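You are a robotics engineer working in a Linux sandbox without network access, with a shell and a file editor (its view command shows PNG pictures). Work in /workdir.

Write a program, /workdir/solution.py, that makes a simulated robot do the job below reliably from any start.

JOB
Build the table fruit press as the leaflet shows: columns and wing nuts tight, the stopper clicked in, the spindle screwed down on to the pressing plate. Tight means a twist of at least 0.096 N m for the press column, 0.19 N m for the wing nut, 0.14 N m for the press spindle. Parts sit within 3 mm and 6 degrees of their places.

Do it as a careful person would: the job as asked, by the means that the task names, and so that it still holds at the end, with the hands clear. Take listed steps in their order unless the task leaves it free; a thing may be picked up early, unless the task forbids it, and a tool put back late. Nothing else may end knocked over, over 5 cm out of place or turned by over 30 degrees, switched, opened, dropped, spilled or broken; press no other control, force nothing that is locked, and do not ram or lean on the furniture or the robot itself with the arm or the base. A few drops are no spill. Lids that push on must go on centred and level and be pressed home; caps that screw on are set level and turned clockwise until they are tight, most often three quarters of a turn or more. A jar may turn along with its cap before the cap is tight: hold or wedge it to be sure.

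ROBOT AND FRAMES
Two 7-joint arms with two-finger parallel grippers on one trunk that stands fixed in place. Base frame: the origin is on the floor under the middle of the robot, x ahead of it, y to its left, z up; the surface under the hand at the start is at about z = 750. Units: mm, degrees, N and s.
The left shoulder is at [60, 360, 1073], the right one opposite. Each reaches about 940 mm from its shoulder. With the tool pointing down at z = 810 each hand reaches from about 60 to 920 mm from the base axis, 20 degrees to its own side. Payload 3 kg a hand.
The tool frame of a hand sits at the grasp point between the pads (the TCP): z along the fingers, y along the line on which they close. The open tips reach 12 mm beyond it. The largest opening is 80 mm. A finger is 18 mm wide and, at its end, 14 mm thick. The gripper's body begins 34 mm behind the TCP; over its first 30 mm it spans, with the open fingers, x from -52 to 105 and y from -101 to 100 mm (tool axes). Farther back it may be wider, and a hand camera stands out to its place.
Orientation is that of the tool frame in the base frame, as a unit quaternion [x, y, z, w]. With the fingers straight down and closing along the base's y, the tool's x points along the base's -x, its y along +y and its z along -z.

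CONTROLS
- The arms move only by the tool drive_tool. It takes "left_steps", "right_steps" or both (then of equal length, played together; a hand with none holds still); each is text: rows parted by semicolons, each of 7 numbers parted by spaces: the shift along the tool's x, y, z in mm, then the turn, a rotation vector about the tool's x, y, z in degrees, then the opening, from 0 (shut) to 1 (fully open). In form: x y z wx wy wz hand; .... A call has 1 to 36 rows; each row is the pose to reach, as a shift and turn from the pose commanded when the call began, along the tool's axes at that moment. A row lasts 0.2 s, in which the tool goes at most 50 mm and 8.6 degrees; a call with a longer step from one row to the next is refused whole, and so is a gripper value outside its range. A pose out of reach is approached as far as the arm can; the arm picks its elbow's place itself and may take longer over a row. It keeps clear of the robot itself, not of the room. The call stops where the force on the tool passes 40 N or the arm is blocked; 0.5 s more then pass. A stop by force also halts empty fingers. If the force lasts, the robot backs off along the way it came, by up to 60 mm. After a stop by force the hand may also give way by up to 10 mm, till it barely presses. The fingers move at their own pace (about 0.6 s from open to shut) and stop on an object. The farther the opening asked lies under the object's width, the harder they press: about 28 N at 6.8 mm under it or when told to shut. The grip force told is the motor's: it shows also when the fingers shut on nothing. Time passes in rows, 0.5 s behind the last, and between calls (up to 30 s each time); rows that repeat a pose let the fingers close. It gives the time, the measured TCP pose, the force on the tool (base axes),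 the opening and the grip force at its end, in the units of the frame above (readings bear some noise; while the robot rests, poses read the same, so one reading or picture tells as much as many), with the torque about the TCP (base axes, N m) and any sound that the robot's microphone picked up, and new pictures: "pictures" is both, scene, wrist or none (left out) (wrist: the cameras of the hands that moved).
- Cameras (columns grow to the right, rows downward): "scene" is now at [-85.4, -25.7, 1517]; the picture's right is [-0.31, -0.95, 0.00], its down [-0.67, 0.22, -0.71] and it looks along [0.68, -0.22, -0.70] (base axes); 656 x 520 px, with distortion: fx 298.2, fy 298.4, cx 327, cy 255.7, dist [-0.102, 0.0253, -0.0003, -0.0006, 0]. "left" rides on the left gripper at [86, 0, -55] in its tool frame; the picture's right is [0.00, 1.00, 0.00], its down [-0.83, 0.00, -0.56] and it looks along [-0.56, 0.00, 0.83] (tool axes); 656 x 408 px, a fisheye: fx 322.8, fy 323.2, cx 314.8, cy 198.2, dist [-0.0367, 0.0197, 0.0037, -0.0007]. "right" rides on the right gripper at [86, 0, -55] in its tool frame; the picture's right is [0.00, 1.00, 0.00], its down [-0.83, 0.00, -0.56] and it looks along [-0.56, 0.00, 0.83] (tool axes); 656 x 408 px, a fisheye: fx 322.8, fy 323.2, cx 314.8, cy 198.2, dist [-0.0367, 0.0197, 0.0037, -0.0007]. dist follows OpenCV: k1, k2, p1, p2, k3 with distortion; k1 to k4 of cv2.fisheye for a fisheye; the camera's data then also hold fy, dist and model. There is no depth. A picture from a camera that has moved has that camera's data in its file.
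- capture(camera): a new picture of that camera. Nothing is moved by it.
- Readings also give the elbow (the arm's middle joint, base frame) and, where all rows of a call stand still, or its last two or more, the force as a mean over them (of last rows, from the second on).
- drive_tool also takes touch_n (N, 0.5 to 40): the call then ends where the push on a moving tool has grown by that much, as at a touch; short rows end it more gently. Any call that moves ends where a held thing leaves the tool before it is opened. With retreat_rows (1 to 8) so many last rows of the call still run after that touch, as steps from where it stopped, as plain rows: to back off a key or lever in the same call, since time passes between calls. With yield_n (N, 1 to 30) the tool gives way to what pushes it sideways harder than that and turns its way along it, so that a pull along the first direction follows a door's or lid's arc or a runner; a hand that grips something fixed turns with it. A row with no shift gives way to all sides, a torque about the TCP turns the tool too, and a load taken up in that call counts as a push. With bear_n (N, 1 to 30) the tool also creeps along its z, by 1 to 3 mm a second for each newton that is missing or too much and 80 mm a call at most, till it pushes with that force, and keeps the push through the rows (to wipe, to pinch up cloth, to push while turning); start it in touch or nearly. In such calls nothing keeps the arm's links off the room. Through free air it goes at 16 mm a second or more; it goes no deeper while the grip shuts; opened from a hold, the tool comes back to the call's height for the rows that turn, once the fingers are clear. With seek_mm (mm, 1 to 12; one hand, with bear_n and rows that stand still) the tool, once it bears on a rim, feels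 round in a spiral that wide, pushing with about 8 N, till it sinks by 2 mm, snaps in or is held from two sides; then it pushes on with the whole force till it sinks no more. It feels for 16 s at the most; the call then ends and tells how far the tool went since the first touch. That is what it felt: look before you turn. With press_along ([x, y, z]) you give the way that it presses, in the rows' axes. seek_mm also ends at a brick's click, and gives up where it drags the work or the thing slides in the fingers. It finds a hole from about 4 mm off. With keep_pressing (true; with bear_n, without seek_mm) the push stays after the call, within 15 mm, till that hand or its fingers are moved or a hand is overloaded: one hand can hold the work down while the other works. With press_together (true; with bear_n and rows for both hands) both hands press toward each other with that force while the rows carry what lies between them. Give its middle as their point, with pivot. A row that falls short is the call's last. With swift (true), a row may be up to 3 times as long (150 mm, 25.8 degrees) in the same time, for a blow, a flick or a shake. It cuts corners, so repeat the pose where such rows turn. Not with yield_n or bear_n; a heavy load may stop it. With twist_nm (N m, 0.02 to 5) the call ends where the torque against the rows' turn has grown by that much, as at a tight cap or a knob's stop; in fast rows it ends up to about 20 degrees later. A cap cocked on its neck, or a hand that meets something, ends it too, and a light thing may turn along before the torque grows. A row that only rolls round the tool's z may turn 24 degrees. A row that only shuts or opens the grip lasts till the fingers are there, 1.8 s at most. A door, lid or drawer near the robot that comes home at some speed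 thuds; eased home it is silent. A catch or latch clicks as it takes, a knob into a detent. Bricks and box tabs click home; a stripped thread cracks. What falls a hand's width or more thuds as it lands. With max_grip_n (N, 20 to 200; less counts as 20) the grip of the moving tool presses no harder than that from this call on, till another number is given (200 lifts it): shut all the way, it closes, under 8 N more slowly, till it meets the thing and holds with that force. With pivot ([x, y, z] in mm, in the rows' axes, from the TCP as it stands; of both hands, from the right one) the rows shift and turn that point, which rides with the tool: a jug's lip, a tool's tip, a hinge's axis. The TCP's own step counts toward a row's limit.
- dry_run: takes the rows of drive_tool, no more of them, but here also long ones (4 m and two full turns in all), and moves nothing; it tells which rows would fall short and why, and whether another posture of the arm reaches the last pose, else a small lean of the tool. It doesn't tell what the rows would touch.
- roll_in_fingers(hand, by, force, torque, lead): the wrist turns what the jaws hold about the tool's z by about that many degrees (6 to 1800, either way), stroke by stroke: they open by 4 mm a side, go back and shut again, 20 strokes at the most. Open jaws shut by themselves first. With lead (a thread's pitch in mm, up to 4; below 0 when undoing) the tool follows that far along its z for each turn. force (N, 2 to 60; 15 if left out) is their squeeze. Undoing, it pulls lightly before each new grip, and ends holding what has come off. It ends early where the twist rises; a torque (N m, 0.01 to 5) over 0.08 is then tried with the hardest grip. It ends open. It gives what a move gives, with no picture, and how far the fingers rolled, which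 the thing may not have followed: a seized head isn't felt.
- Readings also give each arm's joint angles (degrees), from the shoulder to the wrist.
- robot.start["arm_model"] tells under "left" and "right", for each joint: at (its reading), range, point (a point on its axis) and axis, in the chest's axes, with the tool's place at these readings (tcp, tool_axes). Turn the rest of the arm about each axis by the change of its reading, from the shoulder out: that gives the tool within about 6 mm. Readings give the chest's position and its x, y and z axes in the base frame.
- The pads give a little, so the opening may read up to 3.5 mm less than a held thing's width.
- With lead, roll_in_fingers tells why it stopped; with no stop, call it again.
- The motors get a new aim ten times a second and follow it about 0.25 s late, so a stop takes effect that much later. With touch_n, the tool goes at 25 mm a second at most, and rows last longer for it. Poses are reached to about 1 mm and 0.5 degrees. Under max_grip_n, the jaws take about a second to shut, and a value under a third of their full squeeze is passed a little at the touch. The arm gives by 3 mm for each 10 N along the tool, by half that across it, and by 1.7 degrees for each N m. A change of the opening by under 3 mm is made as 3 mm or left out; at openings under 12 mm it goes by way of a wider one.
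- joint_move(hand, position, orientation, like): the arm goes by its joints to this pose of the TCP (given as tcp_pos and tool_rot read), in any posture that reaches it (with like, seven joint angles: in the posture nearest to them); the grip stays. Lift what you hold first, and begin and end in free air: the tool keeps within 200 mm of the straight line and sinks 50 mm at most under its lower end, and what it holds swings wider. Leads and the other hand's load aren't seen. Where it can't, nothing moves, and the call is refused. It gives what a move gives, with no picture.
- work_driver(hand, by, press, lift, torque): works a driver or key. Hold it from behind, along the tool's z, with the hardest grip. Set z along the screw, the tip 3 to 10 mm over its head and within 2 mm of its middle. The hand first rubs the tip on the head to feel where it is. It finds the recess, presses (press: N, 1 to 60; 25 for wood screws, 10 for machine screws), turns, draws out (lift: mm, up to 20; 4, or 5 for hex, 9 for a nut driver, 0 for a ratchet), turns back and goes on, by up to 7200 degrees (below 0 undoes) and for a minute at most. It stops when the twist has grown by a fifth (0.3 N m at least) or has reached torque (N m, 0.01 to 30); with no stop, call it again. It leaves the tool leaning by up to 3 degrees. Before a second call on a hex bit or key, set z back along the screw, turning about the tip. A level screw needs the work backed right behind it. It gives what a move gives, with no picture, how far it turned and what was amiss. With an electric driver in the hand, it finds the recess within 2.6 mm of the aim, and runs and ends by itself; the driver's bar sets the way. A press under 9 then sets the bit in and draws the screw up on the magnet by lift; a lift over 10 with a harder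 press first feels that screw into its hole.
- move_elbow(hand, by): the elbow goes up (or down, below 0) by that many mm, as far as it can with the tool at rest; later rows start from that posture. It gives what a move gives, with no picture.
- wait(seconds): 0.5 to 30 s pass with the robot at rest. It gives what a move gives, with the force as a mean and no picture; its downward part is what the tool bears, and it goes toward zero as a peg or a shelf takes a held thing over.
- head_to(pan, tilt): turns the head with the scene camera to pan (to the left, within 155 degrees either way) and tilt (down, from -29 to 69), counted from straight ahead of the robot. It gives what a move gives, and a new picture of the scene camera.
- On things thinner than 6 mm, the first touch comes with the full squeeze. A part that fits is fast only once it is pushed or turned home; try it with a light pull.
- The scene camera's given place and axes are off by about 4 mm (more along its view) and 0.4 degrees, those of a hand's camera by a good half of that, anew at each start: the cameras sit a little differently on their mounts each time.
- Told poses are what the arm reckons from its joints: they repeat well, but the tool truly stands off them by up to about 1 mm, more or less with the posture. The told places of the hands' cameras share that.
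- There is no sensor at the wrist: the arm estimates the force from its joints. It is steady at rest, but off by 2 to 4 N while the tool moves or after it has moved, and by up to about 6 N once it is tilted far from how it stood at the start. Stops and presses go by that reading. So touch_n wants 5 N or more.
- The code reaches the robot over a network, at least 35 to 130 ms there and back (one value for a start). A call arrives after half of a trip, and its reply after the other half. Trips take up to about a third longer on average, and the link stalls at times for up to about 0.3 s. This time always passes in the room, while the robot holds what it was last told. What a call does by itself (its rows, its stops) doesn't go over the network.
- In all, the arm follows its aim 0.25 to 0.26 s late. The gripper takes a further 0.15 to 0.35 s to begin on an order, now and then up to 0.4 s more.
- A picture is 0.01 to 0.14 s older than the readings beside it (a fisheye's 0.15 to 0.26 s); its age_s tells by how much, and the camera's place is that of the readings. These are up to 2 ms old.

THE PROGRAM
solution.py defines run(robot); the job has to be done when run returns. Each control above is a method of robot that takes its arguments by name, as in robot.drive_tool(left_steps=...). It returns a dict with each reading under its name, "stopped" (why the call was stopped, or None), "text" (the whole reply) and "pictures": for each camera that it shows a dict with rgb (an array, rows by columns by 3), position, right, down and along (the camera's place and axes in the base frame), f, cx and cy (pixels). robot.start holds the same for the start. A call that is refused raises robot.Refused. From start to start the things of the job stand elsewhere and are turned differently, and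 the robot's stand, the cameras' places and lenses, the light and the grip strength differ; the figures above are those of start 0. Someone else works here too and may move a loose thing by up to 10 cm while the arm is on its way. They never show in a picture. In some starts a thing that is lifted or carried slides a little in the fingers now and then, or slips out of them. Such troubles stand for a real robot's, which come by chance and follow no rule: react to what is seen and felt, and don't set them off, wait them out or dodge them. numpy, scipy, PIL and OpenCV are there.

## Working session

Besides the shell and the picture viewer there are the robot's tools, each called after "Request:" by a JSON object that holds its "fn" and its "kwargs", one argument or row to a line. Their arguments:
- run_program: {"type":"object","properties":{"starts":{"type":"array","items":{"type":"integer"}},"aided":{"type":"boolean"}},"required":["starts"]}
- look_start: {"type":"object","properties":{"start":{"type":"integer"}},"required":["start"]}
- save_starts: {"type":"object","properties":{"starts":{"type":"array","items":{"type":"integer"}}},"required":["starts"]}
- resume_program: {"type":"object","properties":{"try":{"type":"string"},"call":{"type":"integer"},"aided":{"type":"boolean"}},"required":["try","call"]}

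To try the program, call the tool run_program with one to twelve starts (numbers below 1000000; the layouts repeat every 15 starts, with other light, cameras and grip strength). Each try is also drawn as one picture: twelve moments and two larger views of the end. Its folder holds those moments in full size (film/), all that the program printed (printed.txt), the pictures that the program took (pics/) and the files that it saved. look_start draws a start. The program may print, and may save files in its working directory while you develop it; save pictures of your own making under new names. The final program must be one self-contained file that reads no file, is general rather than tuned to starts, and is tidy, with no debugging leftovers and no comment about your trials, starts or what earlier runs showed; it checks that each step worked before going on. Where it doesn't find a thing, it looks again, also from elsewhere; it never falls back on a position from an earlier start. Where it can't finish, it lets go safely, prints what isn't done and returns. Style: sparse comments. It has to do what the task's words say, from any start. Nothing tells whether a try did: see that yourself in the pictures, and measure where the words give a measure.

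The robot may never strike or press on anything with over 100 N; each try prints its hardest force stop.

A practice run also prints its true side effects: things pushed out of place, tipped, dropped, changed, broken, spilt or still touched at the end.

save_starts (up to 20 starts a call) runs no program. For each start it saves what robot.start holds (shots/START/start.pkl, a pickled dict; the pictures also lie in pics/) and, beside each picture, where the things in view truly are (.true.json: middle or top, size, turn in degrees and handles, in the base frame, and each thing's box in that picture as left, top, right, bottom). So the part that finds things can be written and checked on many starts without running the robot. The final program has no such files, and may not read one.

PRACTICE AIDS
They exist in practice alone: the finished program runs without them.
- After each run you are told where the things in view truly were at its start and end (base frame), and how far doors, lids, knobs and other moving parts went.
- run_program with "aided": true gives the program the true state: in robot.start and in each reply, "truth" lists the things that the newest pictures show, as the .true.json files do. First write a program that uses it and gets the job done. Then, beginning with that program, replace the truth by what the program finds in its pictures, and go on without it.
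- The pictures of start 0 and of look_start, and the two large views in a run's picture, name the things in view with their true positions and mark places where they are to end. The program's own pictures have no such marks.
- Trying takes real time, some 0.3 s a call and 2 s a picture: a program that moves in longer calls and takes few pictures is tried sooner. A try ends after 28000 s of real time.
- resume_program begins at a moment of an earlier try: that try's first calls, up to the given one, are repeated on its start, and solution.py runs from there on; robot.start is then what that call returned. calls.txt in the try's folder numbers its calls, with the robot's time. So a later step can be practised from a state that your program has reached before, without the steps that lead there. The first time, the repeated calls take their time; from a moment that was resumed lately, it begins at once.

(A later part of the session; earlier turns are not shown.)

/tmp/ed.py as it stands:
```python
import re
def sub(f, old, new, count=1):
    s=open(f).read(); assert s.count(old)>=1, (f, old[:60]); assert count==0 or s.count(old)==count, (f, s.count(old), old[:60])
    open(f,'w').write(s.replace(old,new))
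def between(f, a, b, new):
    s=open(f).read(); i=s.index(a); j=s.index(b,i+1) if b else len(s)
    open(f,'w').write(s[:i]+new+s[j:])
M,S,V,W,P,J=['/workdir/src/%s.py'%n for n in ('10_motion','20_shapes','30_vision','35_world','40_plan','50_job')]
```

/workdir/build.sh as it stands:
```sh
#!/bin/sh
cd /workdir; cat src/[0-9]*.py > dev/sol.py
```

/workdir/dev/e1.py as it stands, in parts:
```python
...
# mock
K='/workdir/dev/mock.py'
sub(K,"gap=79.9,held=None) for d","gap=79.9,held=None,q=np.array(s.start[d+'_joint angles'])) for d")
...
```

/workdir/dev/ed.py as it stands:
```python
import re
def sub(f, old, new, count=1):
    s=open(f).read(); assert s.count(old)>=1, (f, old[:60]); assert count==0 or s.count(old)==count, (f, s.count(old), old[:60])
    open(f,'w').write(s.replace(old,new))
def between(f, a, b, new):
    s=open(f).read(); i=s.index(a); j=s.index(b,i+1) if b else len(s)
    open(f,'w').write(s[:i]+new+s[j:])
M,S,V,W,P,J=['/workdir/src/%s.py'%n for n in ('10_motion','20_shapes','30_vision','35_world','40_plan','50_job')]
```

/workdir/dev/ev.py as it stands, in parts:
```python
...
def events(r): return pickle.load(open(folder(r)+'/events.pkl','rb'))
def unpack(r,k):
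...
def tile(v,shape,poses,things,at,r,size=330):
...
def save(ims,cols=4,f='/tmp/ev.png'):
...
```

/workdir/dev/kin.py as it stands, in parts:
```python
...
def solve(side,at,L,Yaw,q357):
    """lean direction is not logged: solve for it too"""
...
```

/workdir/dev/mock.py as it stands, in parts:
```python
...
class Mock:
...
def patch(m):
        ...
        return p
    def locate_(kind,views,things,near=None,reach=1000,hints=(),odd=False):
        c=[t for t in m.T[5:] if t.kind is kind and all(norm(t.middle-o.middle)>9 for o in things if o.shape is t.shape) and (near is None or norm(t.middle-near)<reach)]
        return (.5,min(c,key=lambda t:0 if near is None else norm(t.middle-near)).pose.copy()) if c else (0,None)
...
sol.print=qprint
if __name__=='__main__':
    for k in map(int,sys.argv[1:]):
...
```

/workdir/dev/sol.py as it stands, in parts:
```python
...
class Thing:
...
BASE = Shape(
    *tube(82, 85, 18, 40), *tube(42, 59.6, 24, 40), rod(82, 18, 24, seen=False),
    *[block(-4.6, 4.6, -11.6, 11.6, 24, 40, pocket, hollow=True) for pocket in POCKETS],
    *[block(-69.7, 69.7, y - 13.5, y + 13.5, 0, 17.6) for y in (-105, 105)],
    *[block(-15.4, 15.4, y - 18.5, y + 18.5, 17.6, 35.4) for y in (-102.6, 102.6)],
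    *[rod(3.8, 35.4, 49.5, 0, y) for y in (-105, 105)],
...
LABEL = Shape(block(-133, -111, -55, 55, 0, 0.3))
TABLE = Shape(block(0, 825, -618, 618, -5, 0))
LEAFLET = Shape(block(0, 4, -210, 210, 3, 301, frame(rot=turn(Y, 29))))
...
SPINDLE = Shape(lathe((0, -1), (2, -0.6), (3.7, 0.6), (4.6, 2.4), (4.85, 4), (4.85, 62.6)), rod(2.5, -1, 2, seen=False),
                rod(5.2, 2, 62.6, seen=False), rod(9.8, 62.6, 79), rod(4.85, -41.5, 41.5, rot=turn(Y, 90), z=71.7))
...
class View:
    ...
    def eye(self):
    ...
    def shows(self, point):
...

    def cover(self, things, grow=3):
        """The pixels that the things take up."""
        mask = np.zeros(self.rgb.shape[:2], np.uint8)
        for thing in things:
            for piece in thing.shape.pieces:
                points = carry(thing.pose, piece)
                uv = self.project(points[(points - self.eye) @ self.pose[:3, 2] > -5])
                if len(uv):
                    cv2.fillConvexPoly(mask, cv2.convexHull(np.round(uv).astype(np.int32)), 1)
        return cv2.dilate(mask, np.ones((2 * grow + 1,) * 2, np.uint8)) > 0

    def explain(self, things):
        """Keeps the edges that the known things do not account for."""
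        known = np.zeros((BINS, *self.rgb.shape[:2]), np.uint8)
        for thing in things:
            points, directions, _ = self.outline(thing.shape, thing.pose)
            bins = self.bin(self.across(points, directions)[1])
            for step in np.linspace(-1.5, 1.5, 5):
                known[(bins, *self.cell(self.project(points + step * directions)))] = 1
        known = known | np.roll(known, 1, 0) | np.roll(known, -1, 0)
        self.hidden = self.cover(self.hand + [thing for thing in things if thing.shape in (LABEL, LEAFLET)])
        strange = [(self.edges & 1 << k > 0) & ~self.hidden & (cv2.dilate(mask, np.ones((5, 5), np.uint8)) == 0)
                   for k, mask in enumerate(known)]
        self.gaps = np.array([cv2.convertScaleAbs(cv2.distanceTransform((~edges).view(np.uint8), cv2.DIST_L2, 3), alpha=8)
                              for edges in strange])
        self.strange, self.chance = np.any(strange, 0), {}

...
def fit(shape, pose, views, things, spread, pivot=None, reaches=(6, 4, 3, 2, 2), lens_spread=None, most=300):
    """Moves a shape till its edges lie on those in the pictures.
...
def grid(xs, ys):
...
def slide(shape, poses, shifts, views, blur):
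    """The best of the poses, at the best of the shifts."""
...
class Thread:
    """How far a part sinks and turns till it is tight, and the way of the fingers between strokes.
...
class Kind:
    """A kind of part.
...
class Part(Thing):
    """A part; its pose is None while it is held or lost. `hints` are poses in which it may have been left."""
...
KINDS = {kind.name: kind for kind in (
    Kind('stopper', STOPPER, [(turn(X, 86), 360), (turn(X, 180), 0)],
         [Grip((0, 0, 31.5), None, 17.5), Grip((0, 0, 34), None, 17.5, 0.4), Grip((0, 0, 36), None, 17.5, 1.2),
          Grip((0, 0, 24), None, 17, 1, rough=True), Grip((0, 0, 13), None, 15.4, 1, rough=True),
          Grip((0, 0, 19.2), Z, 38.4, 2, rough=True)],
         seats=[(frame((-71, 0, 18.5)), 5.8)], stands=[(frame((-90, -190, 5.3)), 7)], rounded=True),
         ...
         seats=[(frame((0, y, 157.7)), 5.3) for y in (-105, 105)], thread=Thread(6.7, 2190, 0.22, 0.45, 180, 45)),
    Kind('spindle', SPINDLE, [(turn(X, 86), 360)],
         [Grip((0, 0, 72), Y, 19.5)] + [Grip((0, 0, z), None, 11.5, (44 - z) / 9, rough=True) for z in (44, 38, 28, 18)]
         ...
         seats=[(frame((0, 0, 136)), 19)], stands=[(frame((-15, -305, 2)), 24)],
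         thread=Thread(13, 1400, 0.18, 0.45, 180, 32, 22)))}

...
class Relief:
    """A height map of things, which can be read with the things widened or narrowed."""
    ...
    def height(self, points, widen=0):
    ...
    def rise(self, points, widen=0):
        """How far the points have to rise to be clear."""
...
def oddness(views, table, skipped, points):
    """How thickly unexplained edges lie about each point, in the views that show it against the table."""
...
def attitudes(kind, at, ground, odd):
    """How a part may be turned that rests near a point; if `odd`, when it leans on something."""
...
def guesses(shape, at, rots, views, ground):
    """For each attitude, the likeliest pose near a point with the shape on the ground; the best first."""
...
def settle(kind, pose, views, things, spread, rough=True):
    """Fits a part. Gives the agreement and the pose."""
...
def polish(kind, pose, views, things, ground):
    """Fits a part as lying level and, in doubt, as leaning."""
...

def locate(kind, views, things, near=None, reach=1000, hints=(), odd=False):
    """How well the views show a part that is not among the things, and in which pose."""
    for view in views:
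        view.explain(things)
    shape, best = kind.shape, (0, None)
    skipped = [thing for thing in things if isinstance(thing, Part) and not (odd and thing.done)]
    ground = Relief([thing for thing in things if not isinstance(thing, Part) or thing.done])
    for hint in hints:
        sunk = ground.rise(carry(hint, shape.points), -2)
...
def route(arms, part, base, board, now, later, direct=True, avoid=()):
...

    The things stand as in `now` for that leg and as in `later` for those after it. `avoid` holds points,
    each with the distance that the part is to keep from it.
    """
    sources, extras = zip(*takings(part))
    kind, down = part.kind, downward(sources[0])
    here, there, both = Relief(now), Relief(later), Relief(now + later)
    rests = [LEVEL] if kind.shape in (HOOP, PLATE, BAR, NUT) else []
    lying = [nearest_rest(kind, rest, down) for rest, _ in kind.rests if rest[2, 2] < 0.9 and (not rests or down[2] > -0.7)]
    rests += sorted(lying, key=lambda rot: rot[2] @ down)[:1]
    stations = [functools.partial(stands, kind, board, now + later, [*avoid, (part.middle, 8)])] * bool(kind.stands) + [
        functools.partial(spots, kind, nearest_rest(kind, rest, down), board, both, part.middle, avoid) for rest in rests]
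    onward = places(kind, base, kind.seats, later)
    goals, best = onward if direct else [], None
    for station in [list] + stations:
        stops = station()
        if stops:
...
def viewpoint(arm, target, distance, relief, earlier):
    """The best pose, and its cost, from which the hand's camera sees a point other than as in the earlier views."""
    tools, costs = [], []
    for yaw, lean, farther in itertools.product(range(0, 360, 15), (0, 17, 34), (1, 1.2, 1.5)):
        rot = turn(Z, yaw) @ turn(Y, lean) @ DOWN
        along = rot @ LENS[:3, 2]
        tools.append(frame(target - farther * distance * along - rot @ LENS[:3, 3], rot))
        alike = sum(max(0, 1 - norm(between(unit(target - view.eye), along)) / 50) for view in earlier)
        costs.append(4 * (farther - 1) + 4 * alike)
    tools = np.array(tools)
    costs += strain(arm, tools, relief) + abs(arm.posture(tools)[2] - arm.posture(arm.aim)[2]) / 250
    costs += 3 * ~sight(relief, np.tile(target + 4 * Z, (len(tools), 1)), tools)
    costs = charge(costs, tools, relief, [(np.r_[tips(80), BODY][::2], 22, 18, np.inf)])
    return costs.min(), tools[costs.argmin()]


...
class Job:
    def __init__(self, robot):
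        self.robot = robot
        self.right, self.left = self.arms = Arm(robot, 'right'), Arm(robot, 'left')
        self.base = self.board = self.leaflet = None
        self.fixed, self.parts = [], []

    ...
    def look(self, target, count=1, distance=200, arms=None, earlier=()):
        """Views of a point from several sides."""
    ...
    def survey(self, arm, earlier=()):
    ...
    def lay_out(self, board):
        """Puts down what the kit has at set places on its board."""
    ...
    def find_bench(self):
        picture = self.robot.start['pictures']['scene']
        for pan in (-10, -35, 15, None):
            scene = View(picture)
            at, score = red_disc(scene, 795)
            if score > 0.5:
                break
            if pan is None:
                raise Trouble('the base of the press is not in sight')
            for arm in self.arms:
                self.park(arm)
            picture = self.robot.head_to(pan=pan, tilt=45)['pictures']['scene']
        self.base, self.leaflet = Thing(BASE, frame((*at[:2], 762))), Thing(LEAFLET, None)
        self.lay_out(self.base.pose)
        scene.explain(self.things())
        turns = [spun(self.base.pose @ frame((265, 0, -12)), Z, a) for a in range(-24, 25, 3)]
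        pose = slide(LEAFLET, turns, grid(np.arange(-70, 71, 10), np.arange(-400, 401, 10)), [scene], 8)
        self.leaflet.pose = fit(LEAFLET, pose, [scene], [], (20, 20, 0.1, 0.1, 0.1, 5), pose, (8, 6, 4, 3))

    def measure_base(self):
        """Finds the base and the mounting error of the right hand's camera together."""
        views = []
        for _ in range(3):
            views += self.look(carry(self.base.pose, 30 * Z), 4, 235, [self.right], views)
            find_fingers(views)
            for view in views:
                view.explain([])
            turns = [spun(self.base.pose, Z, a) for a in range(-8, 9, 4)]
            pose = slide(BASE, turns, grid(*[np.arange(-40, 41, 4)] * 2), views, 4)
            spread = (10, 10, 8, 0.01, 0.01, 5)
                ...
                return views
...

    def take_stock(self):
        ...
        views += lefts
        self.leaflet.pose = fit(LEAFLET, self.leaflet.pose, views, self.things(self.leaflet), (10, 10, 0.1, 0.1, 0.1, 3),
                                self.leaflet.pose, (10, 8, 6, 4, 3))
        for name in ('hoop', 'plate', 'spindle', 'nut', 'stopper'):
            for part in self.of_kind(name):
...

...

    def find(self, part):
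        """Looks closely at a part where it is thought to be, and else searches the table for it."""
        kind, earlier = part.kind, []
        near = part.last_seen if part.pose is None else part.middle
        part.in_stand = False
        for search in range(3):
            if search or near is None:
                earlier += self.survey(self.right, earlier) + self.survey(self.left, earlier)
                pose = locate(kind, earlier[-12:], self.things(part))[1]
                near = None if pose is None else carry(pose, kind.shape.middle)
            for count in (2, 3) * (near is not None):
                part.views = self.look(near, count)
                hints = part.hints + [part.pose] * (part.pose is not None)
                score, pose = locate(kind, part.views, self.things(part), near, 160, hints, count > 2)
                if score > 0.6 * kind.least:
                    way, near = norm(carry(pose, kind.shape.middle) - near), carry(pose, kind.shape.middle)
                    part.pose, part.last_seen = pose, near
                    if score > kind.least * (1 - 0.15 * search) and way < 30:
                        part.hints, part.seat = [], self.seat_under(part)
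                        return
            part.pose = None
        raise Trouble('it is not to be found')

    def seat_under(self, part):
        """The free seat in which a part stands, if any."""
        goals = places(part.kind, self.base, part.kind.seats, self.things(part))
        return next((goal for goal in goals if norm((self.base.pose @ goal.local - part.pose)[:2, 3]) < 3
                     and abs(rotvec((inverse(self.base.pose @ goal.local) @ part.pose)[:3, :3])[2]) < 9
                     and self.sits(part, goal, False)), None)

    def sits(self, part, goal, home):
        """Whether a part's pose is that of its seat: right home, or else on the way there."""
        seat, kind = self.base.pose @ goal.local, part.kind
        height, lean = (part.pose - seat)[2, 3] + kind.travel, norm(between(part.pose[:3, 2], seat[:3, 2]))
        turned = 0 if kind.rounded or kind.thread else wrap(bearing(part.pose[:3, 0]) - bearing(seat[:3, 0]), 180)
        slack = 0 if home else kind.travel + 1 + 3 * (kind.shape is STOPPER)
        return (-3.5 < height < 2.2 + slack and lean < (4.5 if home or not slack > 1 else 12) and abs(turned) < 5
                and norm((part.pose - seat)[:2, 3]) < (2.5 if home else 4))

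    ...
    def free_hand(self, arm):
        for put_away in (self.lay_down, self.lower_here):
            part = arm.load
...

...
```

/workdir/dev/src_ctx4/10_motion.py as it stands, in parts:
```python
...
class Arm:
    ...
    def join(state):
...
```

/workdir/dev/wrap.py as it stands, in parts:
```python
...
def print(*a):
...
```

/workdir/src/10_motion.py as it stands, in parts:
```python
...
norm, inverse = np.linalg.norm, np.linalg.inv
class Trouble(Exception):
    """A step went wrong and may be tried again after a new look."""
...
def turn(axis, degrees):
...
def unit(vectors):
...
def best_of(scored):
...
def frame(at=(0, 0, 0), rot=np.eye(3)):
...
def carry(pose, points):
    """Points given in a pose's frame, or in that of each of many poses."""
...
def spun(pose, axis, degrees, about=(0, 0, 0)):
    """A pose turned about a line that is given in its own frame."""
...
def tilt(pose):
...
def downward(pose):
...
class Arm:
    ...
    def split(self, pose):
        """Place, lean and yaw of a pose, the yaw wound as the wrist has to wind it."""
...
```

```bash
cd /workdir/dev && python3 ev.py 018_start80 107:40:2 109:40:2 110:40:3 && cp /tmp/ev.png /tmp/ev1.png; sed -n 851,870p ../runs/018_start80/log.txt | cut -c1-220
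```

```text
 516  735.5 EV107 find NUT 0.27 [ 582.9 -381.3  758. ] t93.2 y-98  
 516  735.5 > plan nut
 517  735.5   .dry right every row is in reach
 517  735.5 LEG right c10.0 R [ 567.3 -379.2  765.9] L26 Y-8 -> spot[ 613.3 -403.8  782.2] L44 Y15 grip[ 2.2  8.5 15.3] w38.4 short6
 517  735.5 > pick nut
 518  735.5   .dry right every row is in reach
 519  769.0   .r travel/go n12 [ 551.9 -377.3  797.2] L26 Y-8 g50.0 F [ 1. -0.  1.] T0.07 q [-3, 8, 1]   
 520  769.0   .capture right
 520  769.0 EV108 fit:pick NUT 0.00 [ 582.9 -381.3  758. ] t93.2 y-99 d[-0. -0.  0.] r[ 0.  -0.  -1.1] 
 520  769.0 still True
 521  770.0   .r pick/lower_round n1 [ 557.3 -377.7  787.2] L25 Y-9 g50.0 F [-0.  0. -0.] T0.15 q [-3, 9, 2]   
 522  771.9   .r lower_round/feel n6 [ 567.  -378.1  766.4] L25 Y-9 g50.0 F [ 2. -0.  1.] T0.13 q [-2, 8, 2]   
 523  773.1   .r lower_round/feel n3 [ 566.7 -377.8  764.8] L25 Y-9 g50.0 F [ 2. -1.  0.] T0.19 q [-2, 8, 2] stopped in row 3 (right hand): the force on the tool changed by as much as was asked; the commanded pose now l 
 524  774.0   .r pick/lower_round n1 [ 566.8 -377.9  764.8] L26 Y-9 g50.0 F [ 2. -1.  1.] T0.18 q [-2, 8, 2]   
 525  775.3   .r pick/fingers n2 [ 566.4 -378.   765. ] L26 Y-9 g2.9 F [ 0. -0.  3.] T0.07 q [-2, 8, 2] stopped in row 1 (right hand): the force on the tool passed its limit at 40 N (the readings are from after the  
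 526  777.1   .r pick/fingers n2 [ 566.4 -377.9  765. ] L26 Y-9 g50.7 F [1. 0. 1.] T0.07 q [-2, 8, 2]   
 526  777.1   TEXT stops so far: 1, the hardest at 40 N
 526  777.1 PRINT nut: the fingers did not shut on it
 527  778.2   .r free_hand/fingers n2 [ 566.4 -377.9  765. ] L26 Y-9 g50.7 F [1. 0. 1.] T0.07 q [-2, 8, 2]   
 527  778.2   TEXT stops so far: 1, the hardest at 40 N
```

View /tmp/ev1.png

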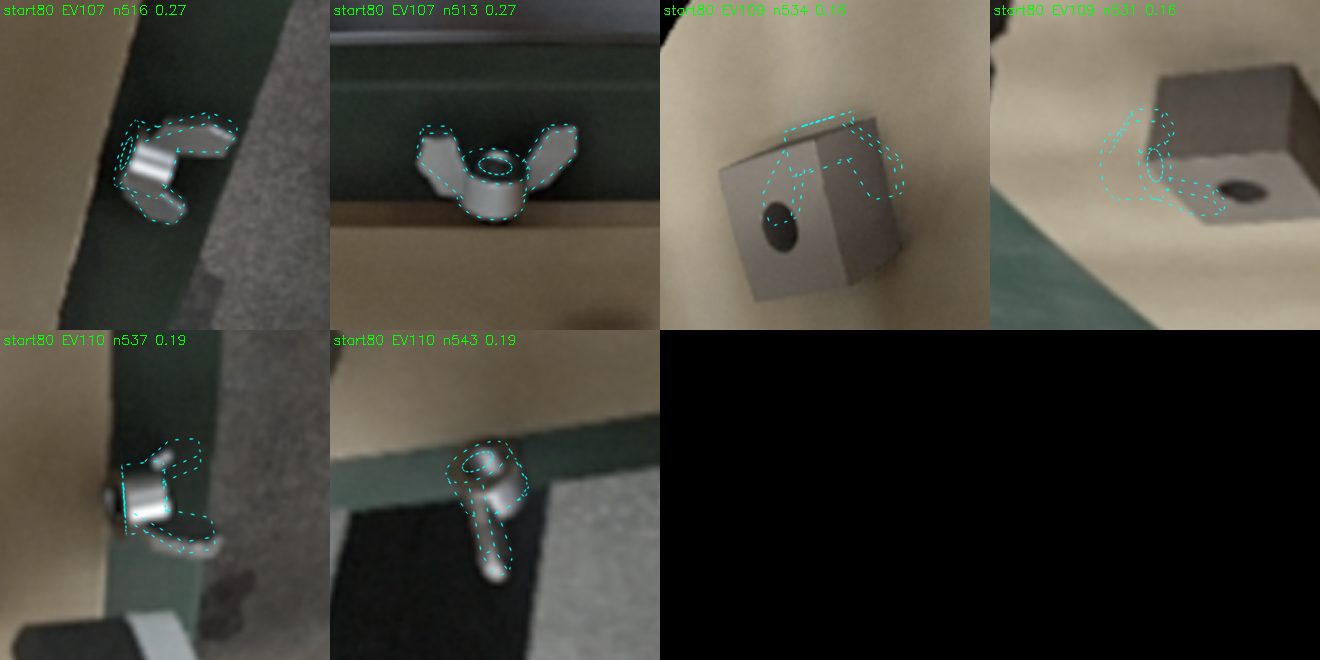

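```bash
cd /workdir/dev && cat > e2.py <<'EOF'
from ed import *
sub(J,'''        self.leaflet.pose = fit(LEAFLET, self.leaflet.pose, views, self.things(self.leaflet), (10, 10, 0.1, 0.1, 0.1, 3),
                                self.leaflet.pose, (10, 8, 6, 4, 3))
''','''        self.measure_leaflet(self.leaflet.pose, views, 6, grid(np.arange(-70, 71, 5), np.arange(-30, 31, 5)), 5)
''')
between(J,'''        self.base, self.leaflet = Thing(BASE''','    def measure_base',
'''        self.base = Thing(BASE, frame((*at[:2], 762)))
        self.lay_out(self.base.pose)
        self.measure_leaflet(self.base.pose @ frame((265, 0, -12)), [scene], 24,
                             grid(np.arange(-70, 71, 10), np.arange(-400, 401, 10)), 8)

    def measure_leaflet(self, pose, views, degrees, shifts, blur):
        others = self.things(self.leaflet)
        for view in views:
            view.explain(others)
        pose = slide(LEAFLET, [spun(pose, Z, a) for a in range(-degrees, degrees + 1, 3)], shifts, views, blur)
        self.leaflet.pose = fit(LEAFLET, pose, views, others, (15, 15, 0.1, 0.1, 0.1, 4), pose, (10, 8, 6, 4, 3))

''')
sub(J,'''        self.base = self.board = self.leaflet = None
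''','''        self.base, self.board, self.leaflet = None, None, Thing(LEAFLET, None)
''')
between(J,'    def find(self, part)','    def seat_under',
'''    def find(self, part):
        """Looks closely at a part where it was last, and else searches the table for it."""
        kind, surveys, found = part.kind, [], [(0, None, [])]
        if part.pose is not None:
            part.last_seen, part.hints = part.middle, [*part.hints, part.pose]
        part.in_stand, last = False, part.last_seen
        for search in range(4):
            near = last
            if search % 2 or last is None:
                surveys += self.survey(self.right, surveys) + self.survey(self.left, surveys)
                pose = locate(kind, surveys[-12:], self.things(part))[1]
                near = None if pose is None else carry(pose, kind.shape.middle)
            if near is not None:
                found.append(self.close_in(part, near))
            score, pose, views = best_of(found)
            if score > kind.least * (1 - 0.13 * search):
                part.pose, part.views, part.hints = pose, views, []
                part.seat = self.seat_under(part)
                return
        part.pose = None
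        raise Trouble('it is not to be found')

    def close_in(self, part, near):
        """How well close views show a part near a point, less a little for the way that it has come; its pose; the views."""
        kind, views, hints = part.kind, [], part.hints
        for _ in range(3):
            views = views[-2:] + self.look(near, 2, earlier=views)
            score, pose = locate(kind, views, self.things(part), near, hints)
            middle = near if pose is None else carry(pose, kind.shape.middle)
            score -= 0 if part.last_seen is None else min(norm(middle - part.last_seen) / 3000, 0.04)
            way = norm(middle - near)
            if score > 0.7 * kind.least:
                near, hints = middle, [*part.hints, pose]
            if (way < 30 or near is not middle) and (score > kind.least + 0.05 or len(views) > 2):
                break
        return score, pose, views

''')
sub(J,"for put_away in (self.lay_down, self.lower_here):","for put_away in (self.lay_down, self.lay_down, self.lower_here):")
between(W,'def locate(',None,
'''def oddities(views, things, ground, shape, near):
    """The places where unexplained edges lie thickest, on all the table or near a point."""
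    points = grid(np.arange(380, 1150, 5), np.arange(-890, 690, 5))
    points[:, 2] = ground.height(points, 6)
    points = points[(points[:, 2] > 0) & (Relief([t for t in things if t.shape is LEAFLET]).height(points, 12) == 0)]
    if near is not None:
        points = points[norm((points - near)[:, :2], axis=1) < 160]
    skipped = [thing for thing in things if isinstance(thing, Part) and (near is None or not thing.done)]
    heat, found = oddness(views, [thing for thing in things if thing.shape is TABLE], skipped, points + 8 * Z), []
    while len(found) < 14 and heat.max(initial=0) > 0.004:
        at = points[heat.argmax()]
        for _ in range(3):
            close = norm((points - at)[:, :2], axis=1) < 1.2 * shape.radius
            at = heat[close] ** 2 @ points[close] / (heat[close] ** 2).sum()
        heat[heat.argmax()] = 0
        heat[norm((points - at)[:, :2], axis=1) < 8 + 0.6 * shape.radius] = 0
        found.append(np.r_[at[:2], ground.height(at)])
    return found


def locate(kind, views, things, near=None, hints=()):
    """How well the views show a part that is not among the things, and in which pose."""
    for view in views:
        view.explain(things)
    shape, best = kind.shape, (0, None)
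    ground = Relief([thing for thing in things if not isinstance(thing, Part) or thing.done])
    for hint in hints:
        sunk = ground.rise(carry(hint, shape.points), -2)
        if abs(sunk) > 3:
            best = best_of([best, settle(kind, hint, views, things, (1.5, 1.5, 1, 2, 2, 4))])
        if sunk <= 3:
            best = best_of([best, polish(kind, hint, views, things, ground)])
    places = oddities(views, things, ground, shape, near)
    likeliest = [] if near is None else places[:2] + sorted(places[2:], key=lambda at: norm(at - near))[:1]
    for at, propped in [(at, False) for at in places] + [(at, True) for at in likeliest]:
        if best[0] > kind.least + 0.09:
            break
        sharp = sorted((view for view in views if view.shows(at + 8 * Z)), key=lambda view: norm(view.eye - at))[:4]
        for score, pose in guesses(shape, at, attitudes(kind, at, ground, propped), sharp, ground)[:3]:
            if score > 0.5 * kind.least and best[0] < kind.least + 0.15:
                best = best_of([best, polish(kind, pose, sharp, things, ground)])
    return best
''')
sub(W,"places = oddities(views, things, ground, shape, near)\n    likeliest = [] if near is None else places[:2] + sorted(places[2:], key","peaks = oddities(views, things, ground, shape, near)\n    likeliest = [] if near is None else peaks[:2] + sorted(peaks[2:], key")
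sub(W,"for at in places] +","for at in peaks] +")
sub(W,"Kind('spindle', SPINDLE, [(turn(X, 86), 360)],","Kind('spindle', SPINDLE, [(turn(X, 86), 360), (turn(X, 180), 180)],")
sub(W,"thread=Thread(13, 1400, 0.18, 0.45, 180, 32, 22))","thread=Thread(13, 1400, 0.18, 0.45, 180, 32, 22), least=0.28)")
sub(P,"if rest[2, 2] < 0.9 and (not rests","if abs(rest[2, 2]) < 0.9 and (not rests")
sub(P,'''        alike = sum(max(0, 1 - norm(between(unit(target - view.eye), along)) / 50) for view in earlier)
        costs.append(4 * (farther - 1) + 4 * alike)
''','''        angles = [norm(between(unit(target - view.eye), along)) for view in earlier]
        costs.append(4 * (farther - 1) + 4 * sum(max(0, 1 - angle / 50) + (angle < 8) for angle in angles))
''')
sub(V,"self.hidden = self.cover(self.hand + [thing for thing in things if thing.shape in (LABEL, LEAFLET)])","self.hidden = self.cover(self.hand, 6) | self.cover([thing for thing in things if thing.shape in (LABEL, LEAFLET)], 3)")
sub(V,"def cover(self, things, grow=3):","def cover(self, things, grow):")
sub('/workdir/dev/mock.py',"def locate_(kind,views,things,near=None,reach=1000,hints=(),odd=False):","def locate_(kind,views,things,near=None,hints=(),reach=160):")
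EOF
python3 e2.py && sh ../build.sh && cat > t26.py <<'EOF'
"""re-runs find events with the present code: python3 t26.py RUN:EV[:x,y,z] ...  -> /tmp/ev.png"""
from ev import *
kinds={v.shape:v for v in KINDS.values()}
def replay(run,k,near=None):
    e,shape,views,things=unpack(run,int(k))
    things=[Part(kinds[t.shape],t.pose) if t.shape in kinds else t for t in things]
    base=things[0].pose
    for t in things:
        if isinstance(t,Part): t.done=any(norm((base@s-t.pose)[:2,3])<5 for s,_ in t.kind.seats)
    if near is None and len(views)<6:
        A=sum(np.eye(3)-np.outer(v.pose[:3,2],v.pose[:3,2]) for v in views)+1e-3*np.outer(Z,Z); near=np.linalg.solve(A,sum((np.eye(3)-np.outer(v.pose[:3,2],v.pose[:3,2]))@v.eye for v in views)+1e-3*770*Z)
    t=time.time(); sc,p=locate(kinds[shape],views,things,near)
    return e,shape,views,things,sc,p,time.time()-t
if __name__=='__main__':
  ims=[]
  for a in sys.argv[1:]:
    run,k,*near=a.split(':')
    e,shape,views,things,sc,p,dt=replay(run,k,np.array(near[0].split(','),float) if near else None)
    print(a,e['tag'],e['shape'],len(views),'old %.2f new %.2f'%(e['score'],sc),None if p is None else (p[:3,3],round(tilt(p)),np.round(downward(p),2)),'%.1fs'%dt,flush=True)
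    if p is None: continue
    at=carry(p,shape.middle)
    for v in views[:2]:
        im=tile(v,shape,[(p,(0,255,255))],things,at,shape.radius*1.3+14,300); cv2.putText(im,'%s %.2f'%(a[4:],sc),(3,14),0,.45,(0,255,0),1); ims.append(im)
  save(ims,4)
EOF
python3 t26.py 018_start80:107 018_start80:109 018_start80:110 018_start180:125 018_start180:127 018_start180:128 018_start180:136 018_start180:141
```

```text
018_start80:107 find NUT 2 old 0.27 new 0.27 (array([ 582.94, -381.25,  758.05]), 93, array([-0.25, -0.97,  0.06])) 22.9s
018_start80:109 find NUT 2 old 0.16 new 0.25 (array([ 590.86, -381.74,  769.11]), 92, array([-1.  ,  0.03,  0.04])) 26.9s
018_start80:110 find NUT 3 old 0.19 new 0.19 (array([ 585.57, -377.31,  764.19]), 74, array([-0.95, -0.12, -0.27])) 22.6s
018_start180:125 find SPINDLE 2 old 0.25 new 0.44 (array([ 626.86, -594.74,  840.48]), 179, array([0.01, 0.02, 1.  ])) 1.4s
018_start180:127 find SPINDLE 12 old 0.20 new 0.36 (array([ 626.4 , -594.94,  840.49]), 179, array([-0.01,  0.02,  1.  ])) 29.1s
018_start180:128 find SPINDLE 2 old 0.24 new 0.47 (array([ 626.59, -594.4 ,  840.5 ]), 179, array([0.  , 0.02, 1.  ])) 1.3s
018_start180:136 find SPINDLE 2 old 0.29 new 0.44 (array([ 627.02, -597.75,  840.56]), 178, array([-0.01, -0.03,  1.  ])) 1.4s
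018_start180:141 find SPINDLE 2 old 0.33 new 0.43 (array([ 627.68, -594.86,  840.42]), 179, array([-0.01,  0.  ,  1.  ])) 2.4s
```

```bash
cd /workdir/dev && python3 - <<'EOF'
from ed import *
between(J,"            way = norm(middle - near)\n","        return score, pose, views",
'''            elsewhere = score > 0.7 * kind.least and norm(middle - near) > 30
            if not elsewhere and (score > kind.least + 0.05 or len(views) > 2):
                break
            if score > 0.7 * kind.least:
                near, hints = middle, [*part.hints, pose]
''')
EOF
sh ../build.sh; cat > t43.py <<'EOF'
from t26 import *
for d in sys.argv[1:]:
    run=d; out=[]
    for k,e in enumerate(events(run)):
        if e['tag'] in('find','close_in') and len(e['views'])<6 and e['p1'] is not None and e['score']>.2 and len(out)<10:
            e,shape,views,things,sc,p,dt=replay(run,k)
            dist=norm(carry(p,shape.middle)-carry(e['p1'],shape.middle)) if p is not None else 999
            out.append('%s%d %.2f>%.2f d%.1f %.0fs'%(e['shape'][:3],k,e['score'],sc,dist,dt))
    print(run,' | '.join(out),flush=True)
EOF
(timeout 560 python3 t43.py 018_start48 018_start51 018_start59 018_start61 018_start65 016_start46 016_start52 > /tmp/a.txt 2>&1 &  timeout 560 python3 t43.py 018_start67 018_start70 018_start71 018_start72 018_start73 016_start50 016_start57 > /tmp/b.txt 2>&1; wait; cat /tmp/a.txt /tmp/b.txt)
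```

```text
018_start48 STO12 0.33>0.33 d0.0 18s | STO15 0.37>0.37 d0.0 0s | HOO89 0.46>0.45 d0.0 1s | PLA94 0.52>0.52 d0.0 0s | NUT105 0.33>0.33 d0.0 1s | NUT108 0.39>0.39 d0.0 0s | NUT113 0.31>0.32 d0.0 27s | SPI118 0.45>0.44 d0.1 1s | SPI121 0.39>0.39 d0.1 2s
018_start51 STO12 0.35>0.35 d0.0 0s | STO15 0.37>0.37 d0.0 2s | HOO86 0.50>0.50 d0.0 1s | PLA92 0.54>0.54 d0.0 1s | NUT103 0.33>0.33 d0.0 1s | NUT106 0.38>0.38 d0.0 1s | NUT111 0.33>0.33 d0.0 1s | NUT114 0.45>0.45 d0.0 3s | SPI119 0.41>0.41 d0.0 2s
018_start59 STO12 0.42>0.43 d0.0 2s | STO13 0.40>0.40 d0.0 2s | STO17 0.43>0.43 d0.0 0s | STO20 0.36>0.36 d0.0 0s | HOO95 0.43>0.44 d0.0 2s | PLA100 0.61>0.60 d0.0 1s | NUT111 0.33>0.33 d0.0 1s | NUT114 0.36>0.36 d0.0 1s | NUT119 0.35>0.35 d0.0 1s | NUT122 0.39>0.39 d0.0 0s
018_start61 STO12 0.44>0.44 d0.0 0s | STO15 0.47>0.47 d0.0 0s | HOO86 0.54>0.54 d0.1 1s | PLA92 0.55>0.55 d0.0 1s | NUT103 0.46>0.46 d0.0 1s | NUT106 0.46>0.46 d0.0 1s | NUT111 0.40>0.40 d0.0 1s | SPI116 0.47>0.47 d0.0 1s | SPI119 0.39>0.39 d0.0 2s
018_start65 STO12 0.50>0.50 d0.0 0s | HOO81 0.49>0.48 d0.6 1s | HOO84 0.51>0.51 d0.0 1s | PLA90 0.56>0.55 d0.0 1s | BAR97 0.74>0.63 d1.1 1s | NUT102 0.36>0.37 d0.2 2s | NUT104 0.41>0.44 d0.5 1s | NUT109 0.37>0.37 d0.0 2s | SPI114 0.41>0.41 d0.0 2s | SPI117 0.41>0.41 d0.0 2s
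016_start46 STO12 0.45>0.44 d0.0 0s | STO15 0.44>0.44 d0.0 0s | HOO82 0.50>0.50 d0.0 1s | PLA87 0.58>0.58 d0.0 1s | NUT98 0.32>0.32 d0.0 30s | NUT101 0.42>0.42 d0.0 1s | NUT106 0.33>0.33 d0.0 1s | SPI111 0.42>0.42 d0.0 2s | SPI114 0.41>0.41 d0.0 2s
016_start52 STO12 0.51>0.51 d0.0 0s | STO15 0.35>0.35 d0.0 1s | SLA54 0.50>0.28 d13.1 35s | SLA68 0.50>0.32 d12.8 29s | HOO87 0.48>0.48 d0.0 1s | PLA96 0.46>0.46 d0.5 1s | NUT108 0.40>0.39 d0.0 0s | NUT113 0.39>0.39 d0.0 1s | NUT116 0.34>0.35 d0.4 1s | NUT119 0.35>0.36 d0.2 1s
018_start67 STO12 0.40>0.40 d0.1 0s | STO15 0.36>0.35 d0.1 0s | HOO85 0.52>0.52 d0.0 0s | PLA90 0.53>0.53 d0.2 1s | NUT101 0.40>0.40 d0.0 1s | NUT104 0.33>0.33 d0.0 1s | NUT107 0.39>0.42 d0.1 1s | NUT112 0.38>0.38 d0.0 1s | SPI117 0.39>0.39 d0.7 2s | SPI120 0.43>0.42 d0.2 2s
018_start70 STO12 0.41>0.44 d0.1 1s | STO13 0.42>0.43 d0.1 1s | HOO88 0.43>0.43 d0.0 2s | PLA96 0.49>0.48 d0.1 1s | NUT107 0.41>0.40 d0.0 1s | NUT110 0.35>0.37 d1.3 1s | NUT115 0.35>0.35 d0.0 1s | SPI120 0.32>0.32 d0.0 25s | SPI123 0.44>0.44 d0.0 1s
018_start71 STO12 0.46>0.46 d0.0 0s | STO15 0.54>0.54 d0.0 0s | HOO85 0.47>0.47 d0.0 1s | PLA91 0.48>0.48 d0.4 0s | NUT102 0.43>0.43 d0.0 0s | NUT105 0.42>0.42 d0.0 0s | NUT108 0.41>0.45 d0.2 1s | NUT113 0.39>0.40 d0.0 1s | SPI118 0.49>0.49 d0.0 1s
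018_start72 STO12 0.39>0.39 d0.0 2s | STO15 0.34>0.34 d0.7 1s | HOO86 0.53>0.54 d0.0 1s | PLA92 0.59>0.59 d0.0 1s | NUT103 0.40>0.40 d0.0 1s | NUT106 0.39>0.39 d0.0 1s | NUT111 0.42>0.42 d0.0 0s | SPI116 0.37>0.37 d0.0 26s
018_start73 STO12 0.41>0.41 d0.0 1s | HOO84 0.54>0.54 d0.0 1s | PLA90 0.52>0.53 d0.0 1s | NUT103 0.44>0.44 d0.0 1s | NUT108 0.34>0.34 d0.0 1s | NUT111 0.42>0.36 d0.3 1s | SPI116 0.40>0.40 d0.4 2s
016_start50 STO12 0.49>0.49 d0.0 0s | HOO87 0.48>0.48 d0.0 1s | PLA93 0.42>0.43 d0.0 2s | BAR105 0.43>0.37 d92.4 4s | BAR106 0.24>0.22 d148.7 65s | BAR108 0.34>0.33 d97.8 30s | BAR109 0.21>0.23 d7.2 43s | BAR111 0.36>0.35 d359.0 5s | BAR112 0.40>0.39 d13.6 3s | BAR113 0.40>0.38 d346.1 7s
016_start57 STO12 0.41>0.41 d0.1 1s | STO15 0.33>0.34 d0.0 2s | HOO85 0.51>0.52 d0.0 1s | PLA90 0.54>0.54 d0.0 1s | NUT101 0.44>0.44 d0.0 1s | NUT104 0.36>0.36 d0.0 1s | NUT109 0.36>0.36 d0.0 1s | SPI114 0.38>0.38 d0.0 2s
```

```bash
cd /workdir/dev && grep -n "^ *[0-9]* *[0-9.]* \(EV.* find\|PRINT\|LEG\)" ../runs/016_start50/log.txt | sed -n '18,50p' | cut -c1-190; grep -h " find BAR\| find SLAT\| find COLUMN" ../runs/01[458]*/log.txt ../runs/016_start[34]*/log.txt ../runs/016_start5[2-9]/log.txt | cut -c1-120; python3 ev.py 016_start50 105:140:2 108:140:2 111:140:2 112:140:2
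```

```text
689: 431  622.5 EV87 find HOOP 0.48 [826.9 233.3 761.9] t0.3 y52  | est-true [-0.1  0.3  0.4] tilt 0
692: 432  622.5 LEG left c0.4  [783.1 178.1 777.8] L8 Y-128 -> seat[ 658.6 -158.   870.5] L7 Y-180 grip[-70.4   0.   16. ] w13.6 short0
738: 462  660.8 EV93 find PLATE 0.42 [ 911.2 -511.2  761.5] t0.0 y9  | est-true [ 0.2  0.8 -0.2] tilt 0
741: 463  660.8 LEG right c1.7  [ 910.2 -510.8  848.3] L23 Y159 -> seat[ 729.4 -157.9  872.3] L22 Y60 grip[ 1.1  0.  86.8] w27.8 short0
777: 482  681.5 LEG right c7.2  [ 878.2 -230.3  791.4] L11 Y91 -> seat[ 728.9 -230.3  914.5] L8 Y90 grip[  0.  -72.4  20. ] w30.0 short4
814: 506  716.0 PRINT bar: it does not sit right
824: 514  722.9 EV105 find BAR 0.43 [ 716.5 -183.1  819.7] t69.6 y150  | est-true [-32.7 -23.2 -83.5] tilt 0
834: 523  738.6 EV106 find BAR 0.24 [ 770.2 -217.3  807.1] t59.2 y24  | est-true [ 40.6 -59.1 -94.3] tilt 0
873: 561  798.2 EV107 find BAR 0.10 [ 908.4 -184.9  819.8] t76.4 y68  
882: 569  836.3 EV108 find BAR 0.34 [ 924.5 -304.7  780.9] t91.5 y15  
892: 578  851.3 EV109 find BAR 0.21 [1059.5 -298.9  817.9] t76.6 y152  
931: 616  913.2 EV110 find BAR 0.21 [ 924.2 -191.4  765. ] t84.7 y-3  
940: 624  952.7 EV111 find BAR 0.36 [910.9 -25.5 843. ] t92.1 y-93  
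950: 633  964.8 EV112 find BAR 0.40 [ 906.5 -166.6  847.6] t89.4 y89  
951: 633  964.8 PRINT bar: it is not to be found
961: 641  979.5 EV113 find BAR 0.40 [922.7 -27.9 864.5] t91.6 y-89  
971: 650  988.2 EV114 find BAR 0.34 [ 941.3 -169.   853.3] t91.9 y89  
1010: 688 1049.6 EV115 find BAR 0.15 [ 915.  -188.3  793.1] t76.4 y52  
1019: 696 1088.5 EV116 find BAR 0.33 [ 907.  -183.6  825.8] t89.9 y90  
1029: 705 1105.1 EV117 find BAR 0.40 [ 924.6 -369.   764.5] t90.0 y1  
1068: 743 1157.1 EV118 find BAR 0.14 [1088.2 -297.   772.3] t112.1 y-97  
1069: 743 1157.1 EV119 find BAR 0.00 None  
1070: 743 1157.1 EV120 find BAR 0.00 None  
1071: 743 1157.1 PRINT bar: it is not to be found
1084: 754 1201.3 EV121 find BAR 0.27 [1102.9 -298.2  776.2] t150.6 y-95  
1085: 754 1201.3 EV122 find BAR 0.00 None  
1124: 792 1246.5 EV123 find BAR 0.07 [1034.4 -342.   924.4] t0.0 y167  
1125: 792 1246.5 EV124 find BAR 0.00 None  
1126: 792 1246.5 EV125 find BAR 0.00 None  
1167: 832 1311.4 EV126 find BAR 0.17 [943.  124.7 764.6] t90.0 y0  
1174: 838 1344.9 EV127 find BAR 0.39 [925.1 -49.3 770.1] t92.1 y170  
1186: 849 1364.8 EV128 find BAR 0.32 [ 929.4 -164.6  829. ] t86.9 y96  
1187: 849 1364.8 PRINT bar: it is not to be found
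 313  364.1 EV58 find SLAT 0.55 [670.8 -21.6 813.1] t89.9 y37  | est-true [ 0.4 -0.1  0.1] tilt 90
 322  372.8 EV59 find SLAT 0.52 [671.  -21.9 813.1] t90.0 y37  | est-true [ 0.7 -0.4  0.1] tilt 90
 180  262.6 EV35 find BAR 0.59 [785.2 -59.6 772.9] t4.5 y0  | est-true [2.3 0.4 0.9] tilt 0
 241  337.2 EV60 find SLAT 0.33 [551.3 266.5 779.1] t0.0 y3  | est-true [-0.7  0.5 13.4] tilt 0
 338  432.1 EV82 find SLAT 0.35 [522.7 360.9 757. ] t89.4 y-70  
 347  444.6 EV83 find SLAT 0.23 [521.9 361.1 757. ] t90.0 y-99  
 387  485.9 EV84 find SLAT 0.37 [551.4 219.6 779.1] t0.0 y178  | est-true [-0.6 -0.4 13.4] tilt 0
 393  494.3 EV85 find SLAT 0.33 [552.1 219.8 779.1] t0.0 y1  | est-true [ 0.1 -0.2 13.4] tilt 0
 292  328.4 EV76 find SLAT 0.46 [ 689.  -108.3  813. ] t90.0 y70  | est-true [1.7 0.4 0. ] tilt 90
 301  336.2 EV77 find SLAT 0.43 [ 688.7 -108.7  813. ] t90.0 y70  | est-true [1.4 0.1 0. ] tilt 90
 309  345.9 EV78 find SLAT 0.45 [ 689.6 -108.3  813. ] t90.0 y70  | est-true [2.4 0.6 0. ] tilt 90
 317  356.9 EV79 find SLAT 0.48 [ 688.7 -108.1  813. ] t90.0 y70  | est-true [1.5 0.7 0. ] tilt 90
 325  368.0 EV80 find SLAT 0.45 [ 689.2 -108.   813. ] t90.0 y70  | est-true [1.9 0.6 0. ] tilt 90
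 333  379.0 EV81 find SLAT 0.47 [ 689.2 -107.9  813. ] t90.0 y70  | est-true [2.  0.8 0. ] tilt 90
 341  390.1 EV82 find SLAT 0.43 [ 688.9 -108.6  813. ] t90.0 y70  | est-true [1.8 0.3 0. ] tilt 90
 349  400.9 EV83 find SLAT 0.46 [ 689.6 -108.4  813. ] t90.0 y70  | est-true [2.3 0.3 0. ] tilt 90
 357  411.9 EV84 find SLAT 0.45 [ 689.  -108.4  813. ] t90.0 y71  | est-true [1.9 0.6 0. ] tilt 90
 365  422.9 EV85 find SLAT 0.46 [ 689.4 -108.3  813. ] t90.0 y70  | est-true [2.2 0.5 0. ] tilt 90
 373  434.2 EV86 find SLAT 0.47 [ 689.2 -107.6  813.1] t89.5 y70  | est-true [1.9 1.  0.4] tilt 90
 381  445.3 EV87 find SLAT 0.48 [ 689.3 -108.5  813. ] t90.0 y71  | est-true [2.1 0.4 0. ] tilt 90
 218  337.1 EV35 find SLAT 0.47 [652.  212.3 766.3] t0.3 y-2  | est-true [-0.2  0.2  0.6] tilt 0
 123  159.6 EV21 find COLUMN 0.42 [ 614.3 -249.5  761.1] t0.2 y-2  | est-true [-0.6  0.7 -0.4] tilt 0
 132  167.3 EV22 find COLUMN 0.51 [ 614.6 -249.1  761.1] t0.0 y1  | est-true [-0.4  0.9 -0.4] tilt 0
 278  387.3 EV56 find SLAT 0.45 [552.7 218.8 766.3] t0.7 y1  | est-true [ 0.2 -1.1  0.5] tilt 0
 325  434.2 EV68 find SLAT 0.50 [551.  174.3 766.6] t0.3 y2  | est-true [-0.8  0.3  0.8] tilt 0
 447  581.6 EV97 find BAR 0.74 [ 749.2 -616.1  748.3] t0.1 y-90  | est-true [ 0.1 -1.  -1.7] tilt 0
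 430  587.3 EV97 find BAR 0.55 [ 816.5 -442.2  761.2] t0.0 y0  | est-true [-1.5 -1.2 -0.8] tilt 0
 187  310.6 EV29 find SLAT 0.47 [607.8 262.7 766.4] t0.3 y2  | est-true [-0.1  0.5  0.7] tilt 0
 215  339.7 EV35 find SLAT 0.55 [551.8 262.6 766.8] t0.2 y1  | est-true [-0.1  0.8  1.1] tilt 0
 307  499.4 EV54 find SLAT 0.50 [551.7 220.2 766.6] t0.4 y1  | est-true [-0.5 -0.   0.8] tilt 0
 358  556.2 EV68 find SLAT 0.50 [551.9 173.2 766.4] t0.5 y-1  | est-true [-0.5 -0.9  0.7] tilt 0
 503  654.7 EV102 find BAR 0.56 [ 647.9 -494.   761.3] t0.0 y-90  | est-true [ 0.9  0.  -0.7] tilt 0
 269  394.4 EV59 find SLAT 0.54 [601.2 270.5 766. ] t0.4 y0  | est-true [-1.   0.3  0.2] tilt 0
```

View /tmp/ev.png

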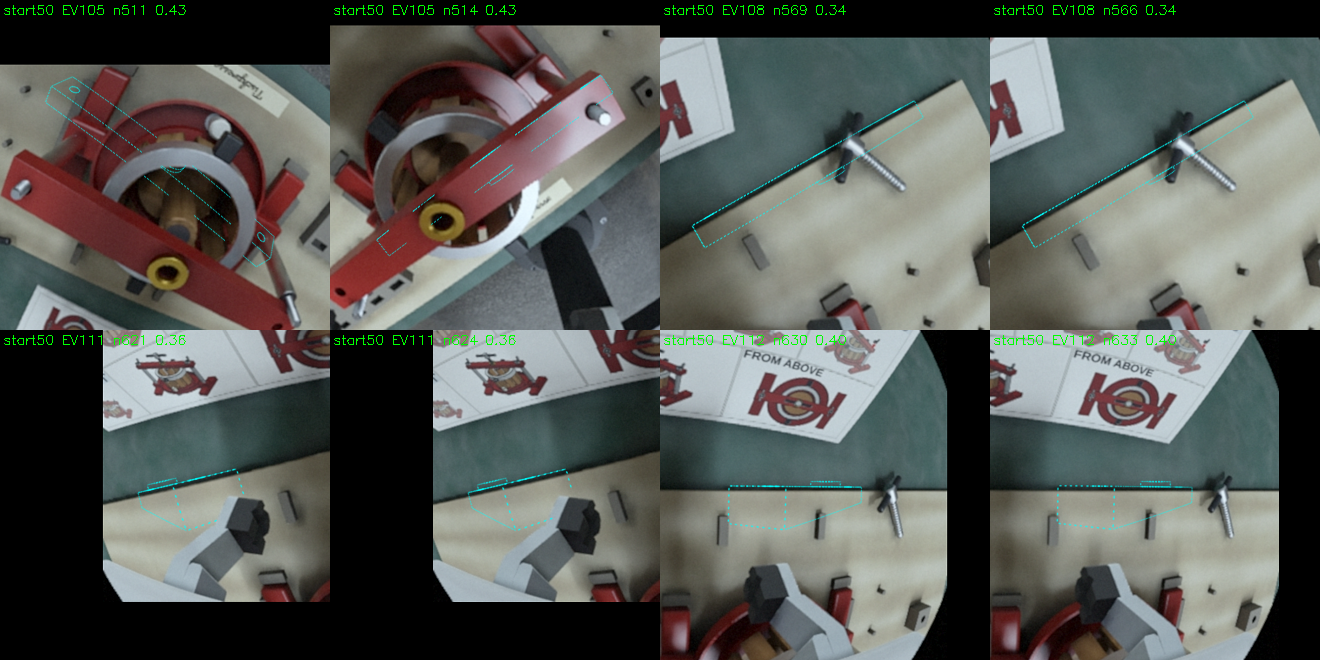

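```bash
cd /workdir && for s in STOPPER COLUMN SLAT HOOP PLATE BAR NUT SPINDLE; do echo -n "$s: "; grep -h " inspect $s " runs/01[68]*/log.txt | awk '{print $6}' | sort -n | awk '{a[NR]=$1} END{print NR, a[1],a[2],a[3],a[4],a[5],a[int(NR*.1)],a[int(NR*.5)],a[NR]}'; done; grep -h "PRINT" runs/01[68]*/log.txt | sed 's/^ *[0-9]* *[0-9.]* //' | sort | uniq -c | sort -rn
```

```text
STOPPER: 62 0.00 0.13 0.15 0.15 0.15 0.16 0.24 0.46
COLUMN: 113 0.10 0.11 0.12 0.13 0.15 0.20 0.36 0.52
SLAT: 350 0.00 0.01 0.01 0.02 0.02 0.07 0.30 0.51
HOOP: 57 0.12 0.13 0.13 0.13 0.13 0.13 0.19 0.53
PLATE: 44 0.12 0.16 0.16 0.17 0.17 0.17 0.27 0.40
BAR: 46 0.06 0.08 0.14 0.14 0.15 0.14 0.24 0.61
NUT: 83 0.16 0.17 0.17 0.17 0.17 0.19 0.26 0.43
SPINDLE: 40 0.29 0.30 0.31 0.31 0.31 0.31 0.34 0.45
     19 PRINT The press is built.
     12 PRINT column: it does not get tight
      4 PRINT time cap
      4 PRINT spindle: the right arm did not get there
      4 PRINT slat: it is no longer where it was
      3 PRINT spindle: the fingers met something
      3 PRINT bar: it is not to be found
      2 PRINT spindle: the fingers did not shut on it
      2 PRINT nut: it is not to be found
      1 PRINT stopper: it left the fingers
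      1 PRINT spindle: it left the fingers
      1 PRINT spindle: it is no longer where it was
      1 PRINT spindle, while laying it down: the right arm did not get there
      1 PRINT slat: the left arm did not get there
      1 PRINT slat: it left the fingers
      1 PRINT nut: the right arm did not get there
      1 PRINT nut: the fingers did not shut on it
      1 PRINT nut: no hand gets at it
      1 PRINT nut: it left the fingers
      1 PRINT nut, while laying it down: there is no room for it
      1 PRINT hoop: it left the fingers
      1 PRINT column: the hand was stopped while it went back
      1 PRINT column: it does not sit right
      1 PRINT bar: it does not sit right
      1 PRINT Not done: slat
```

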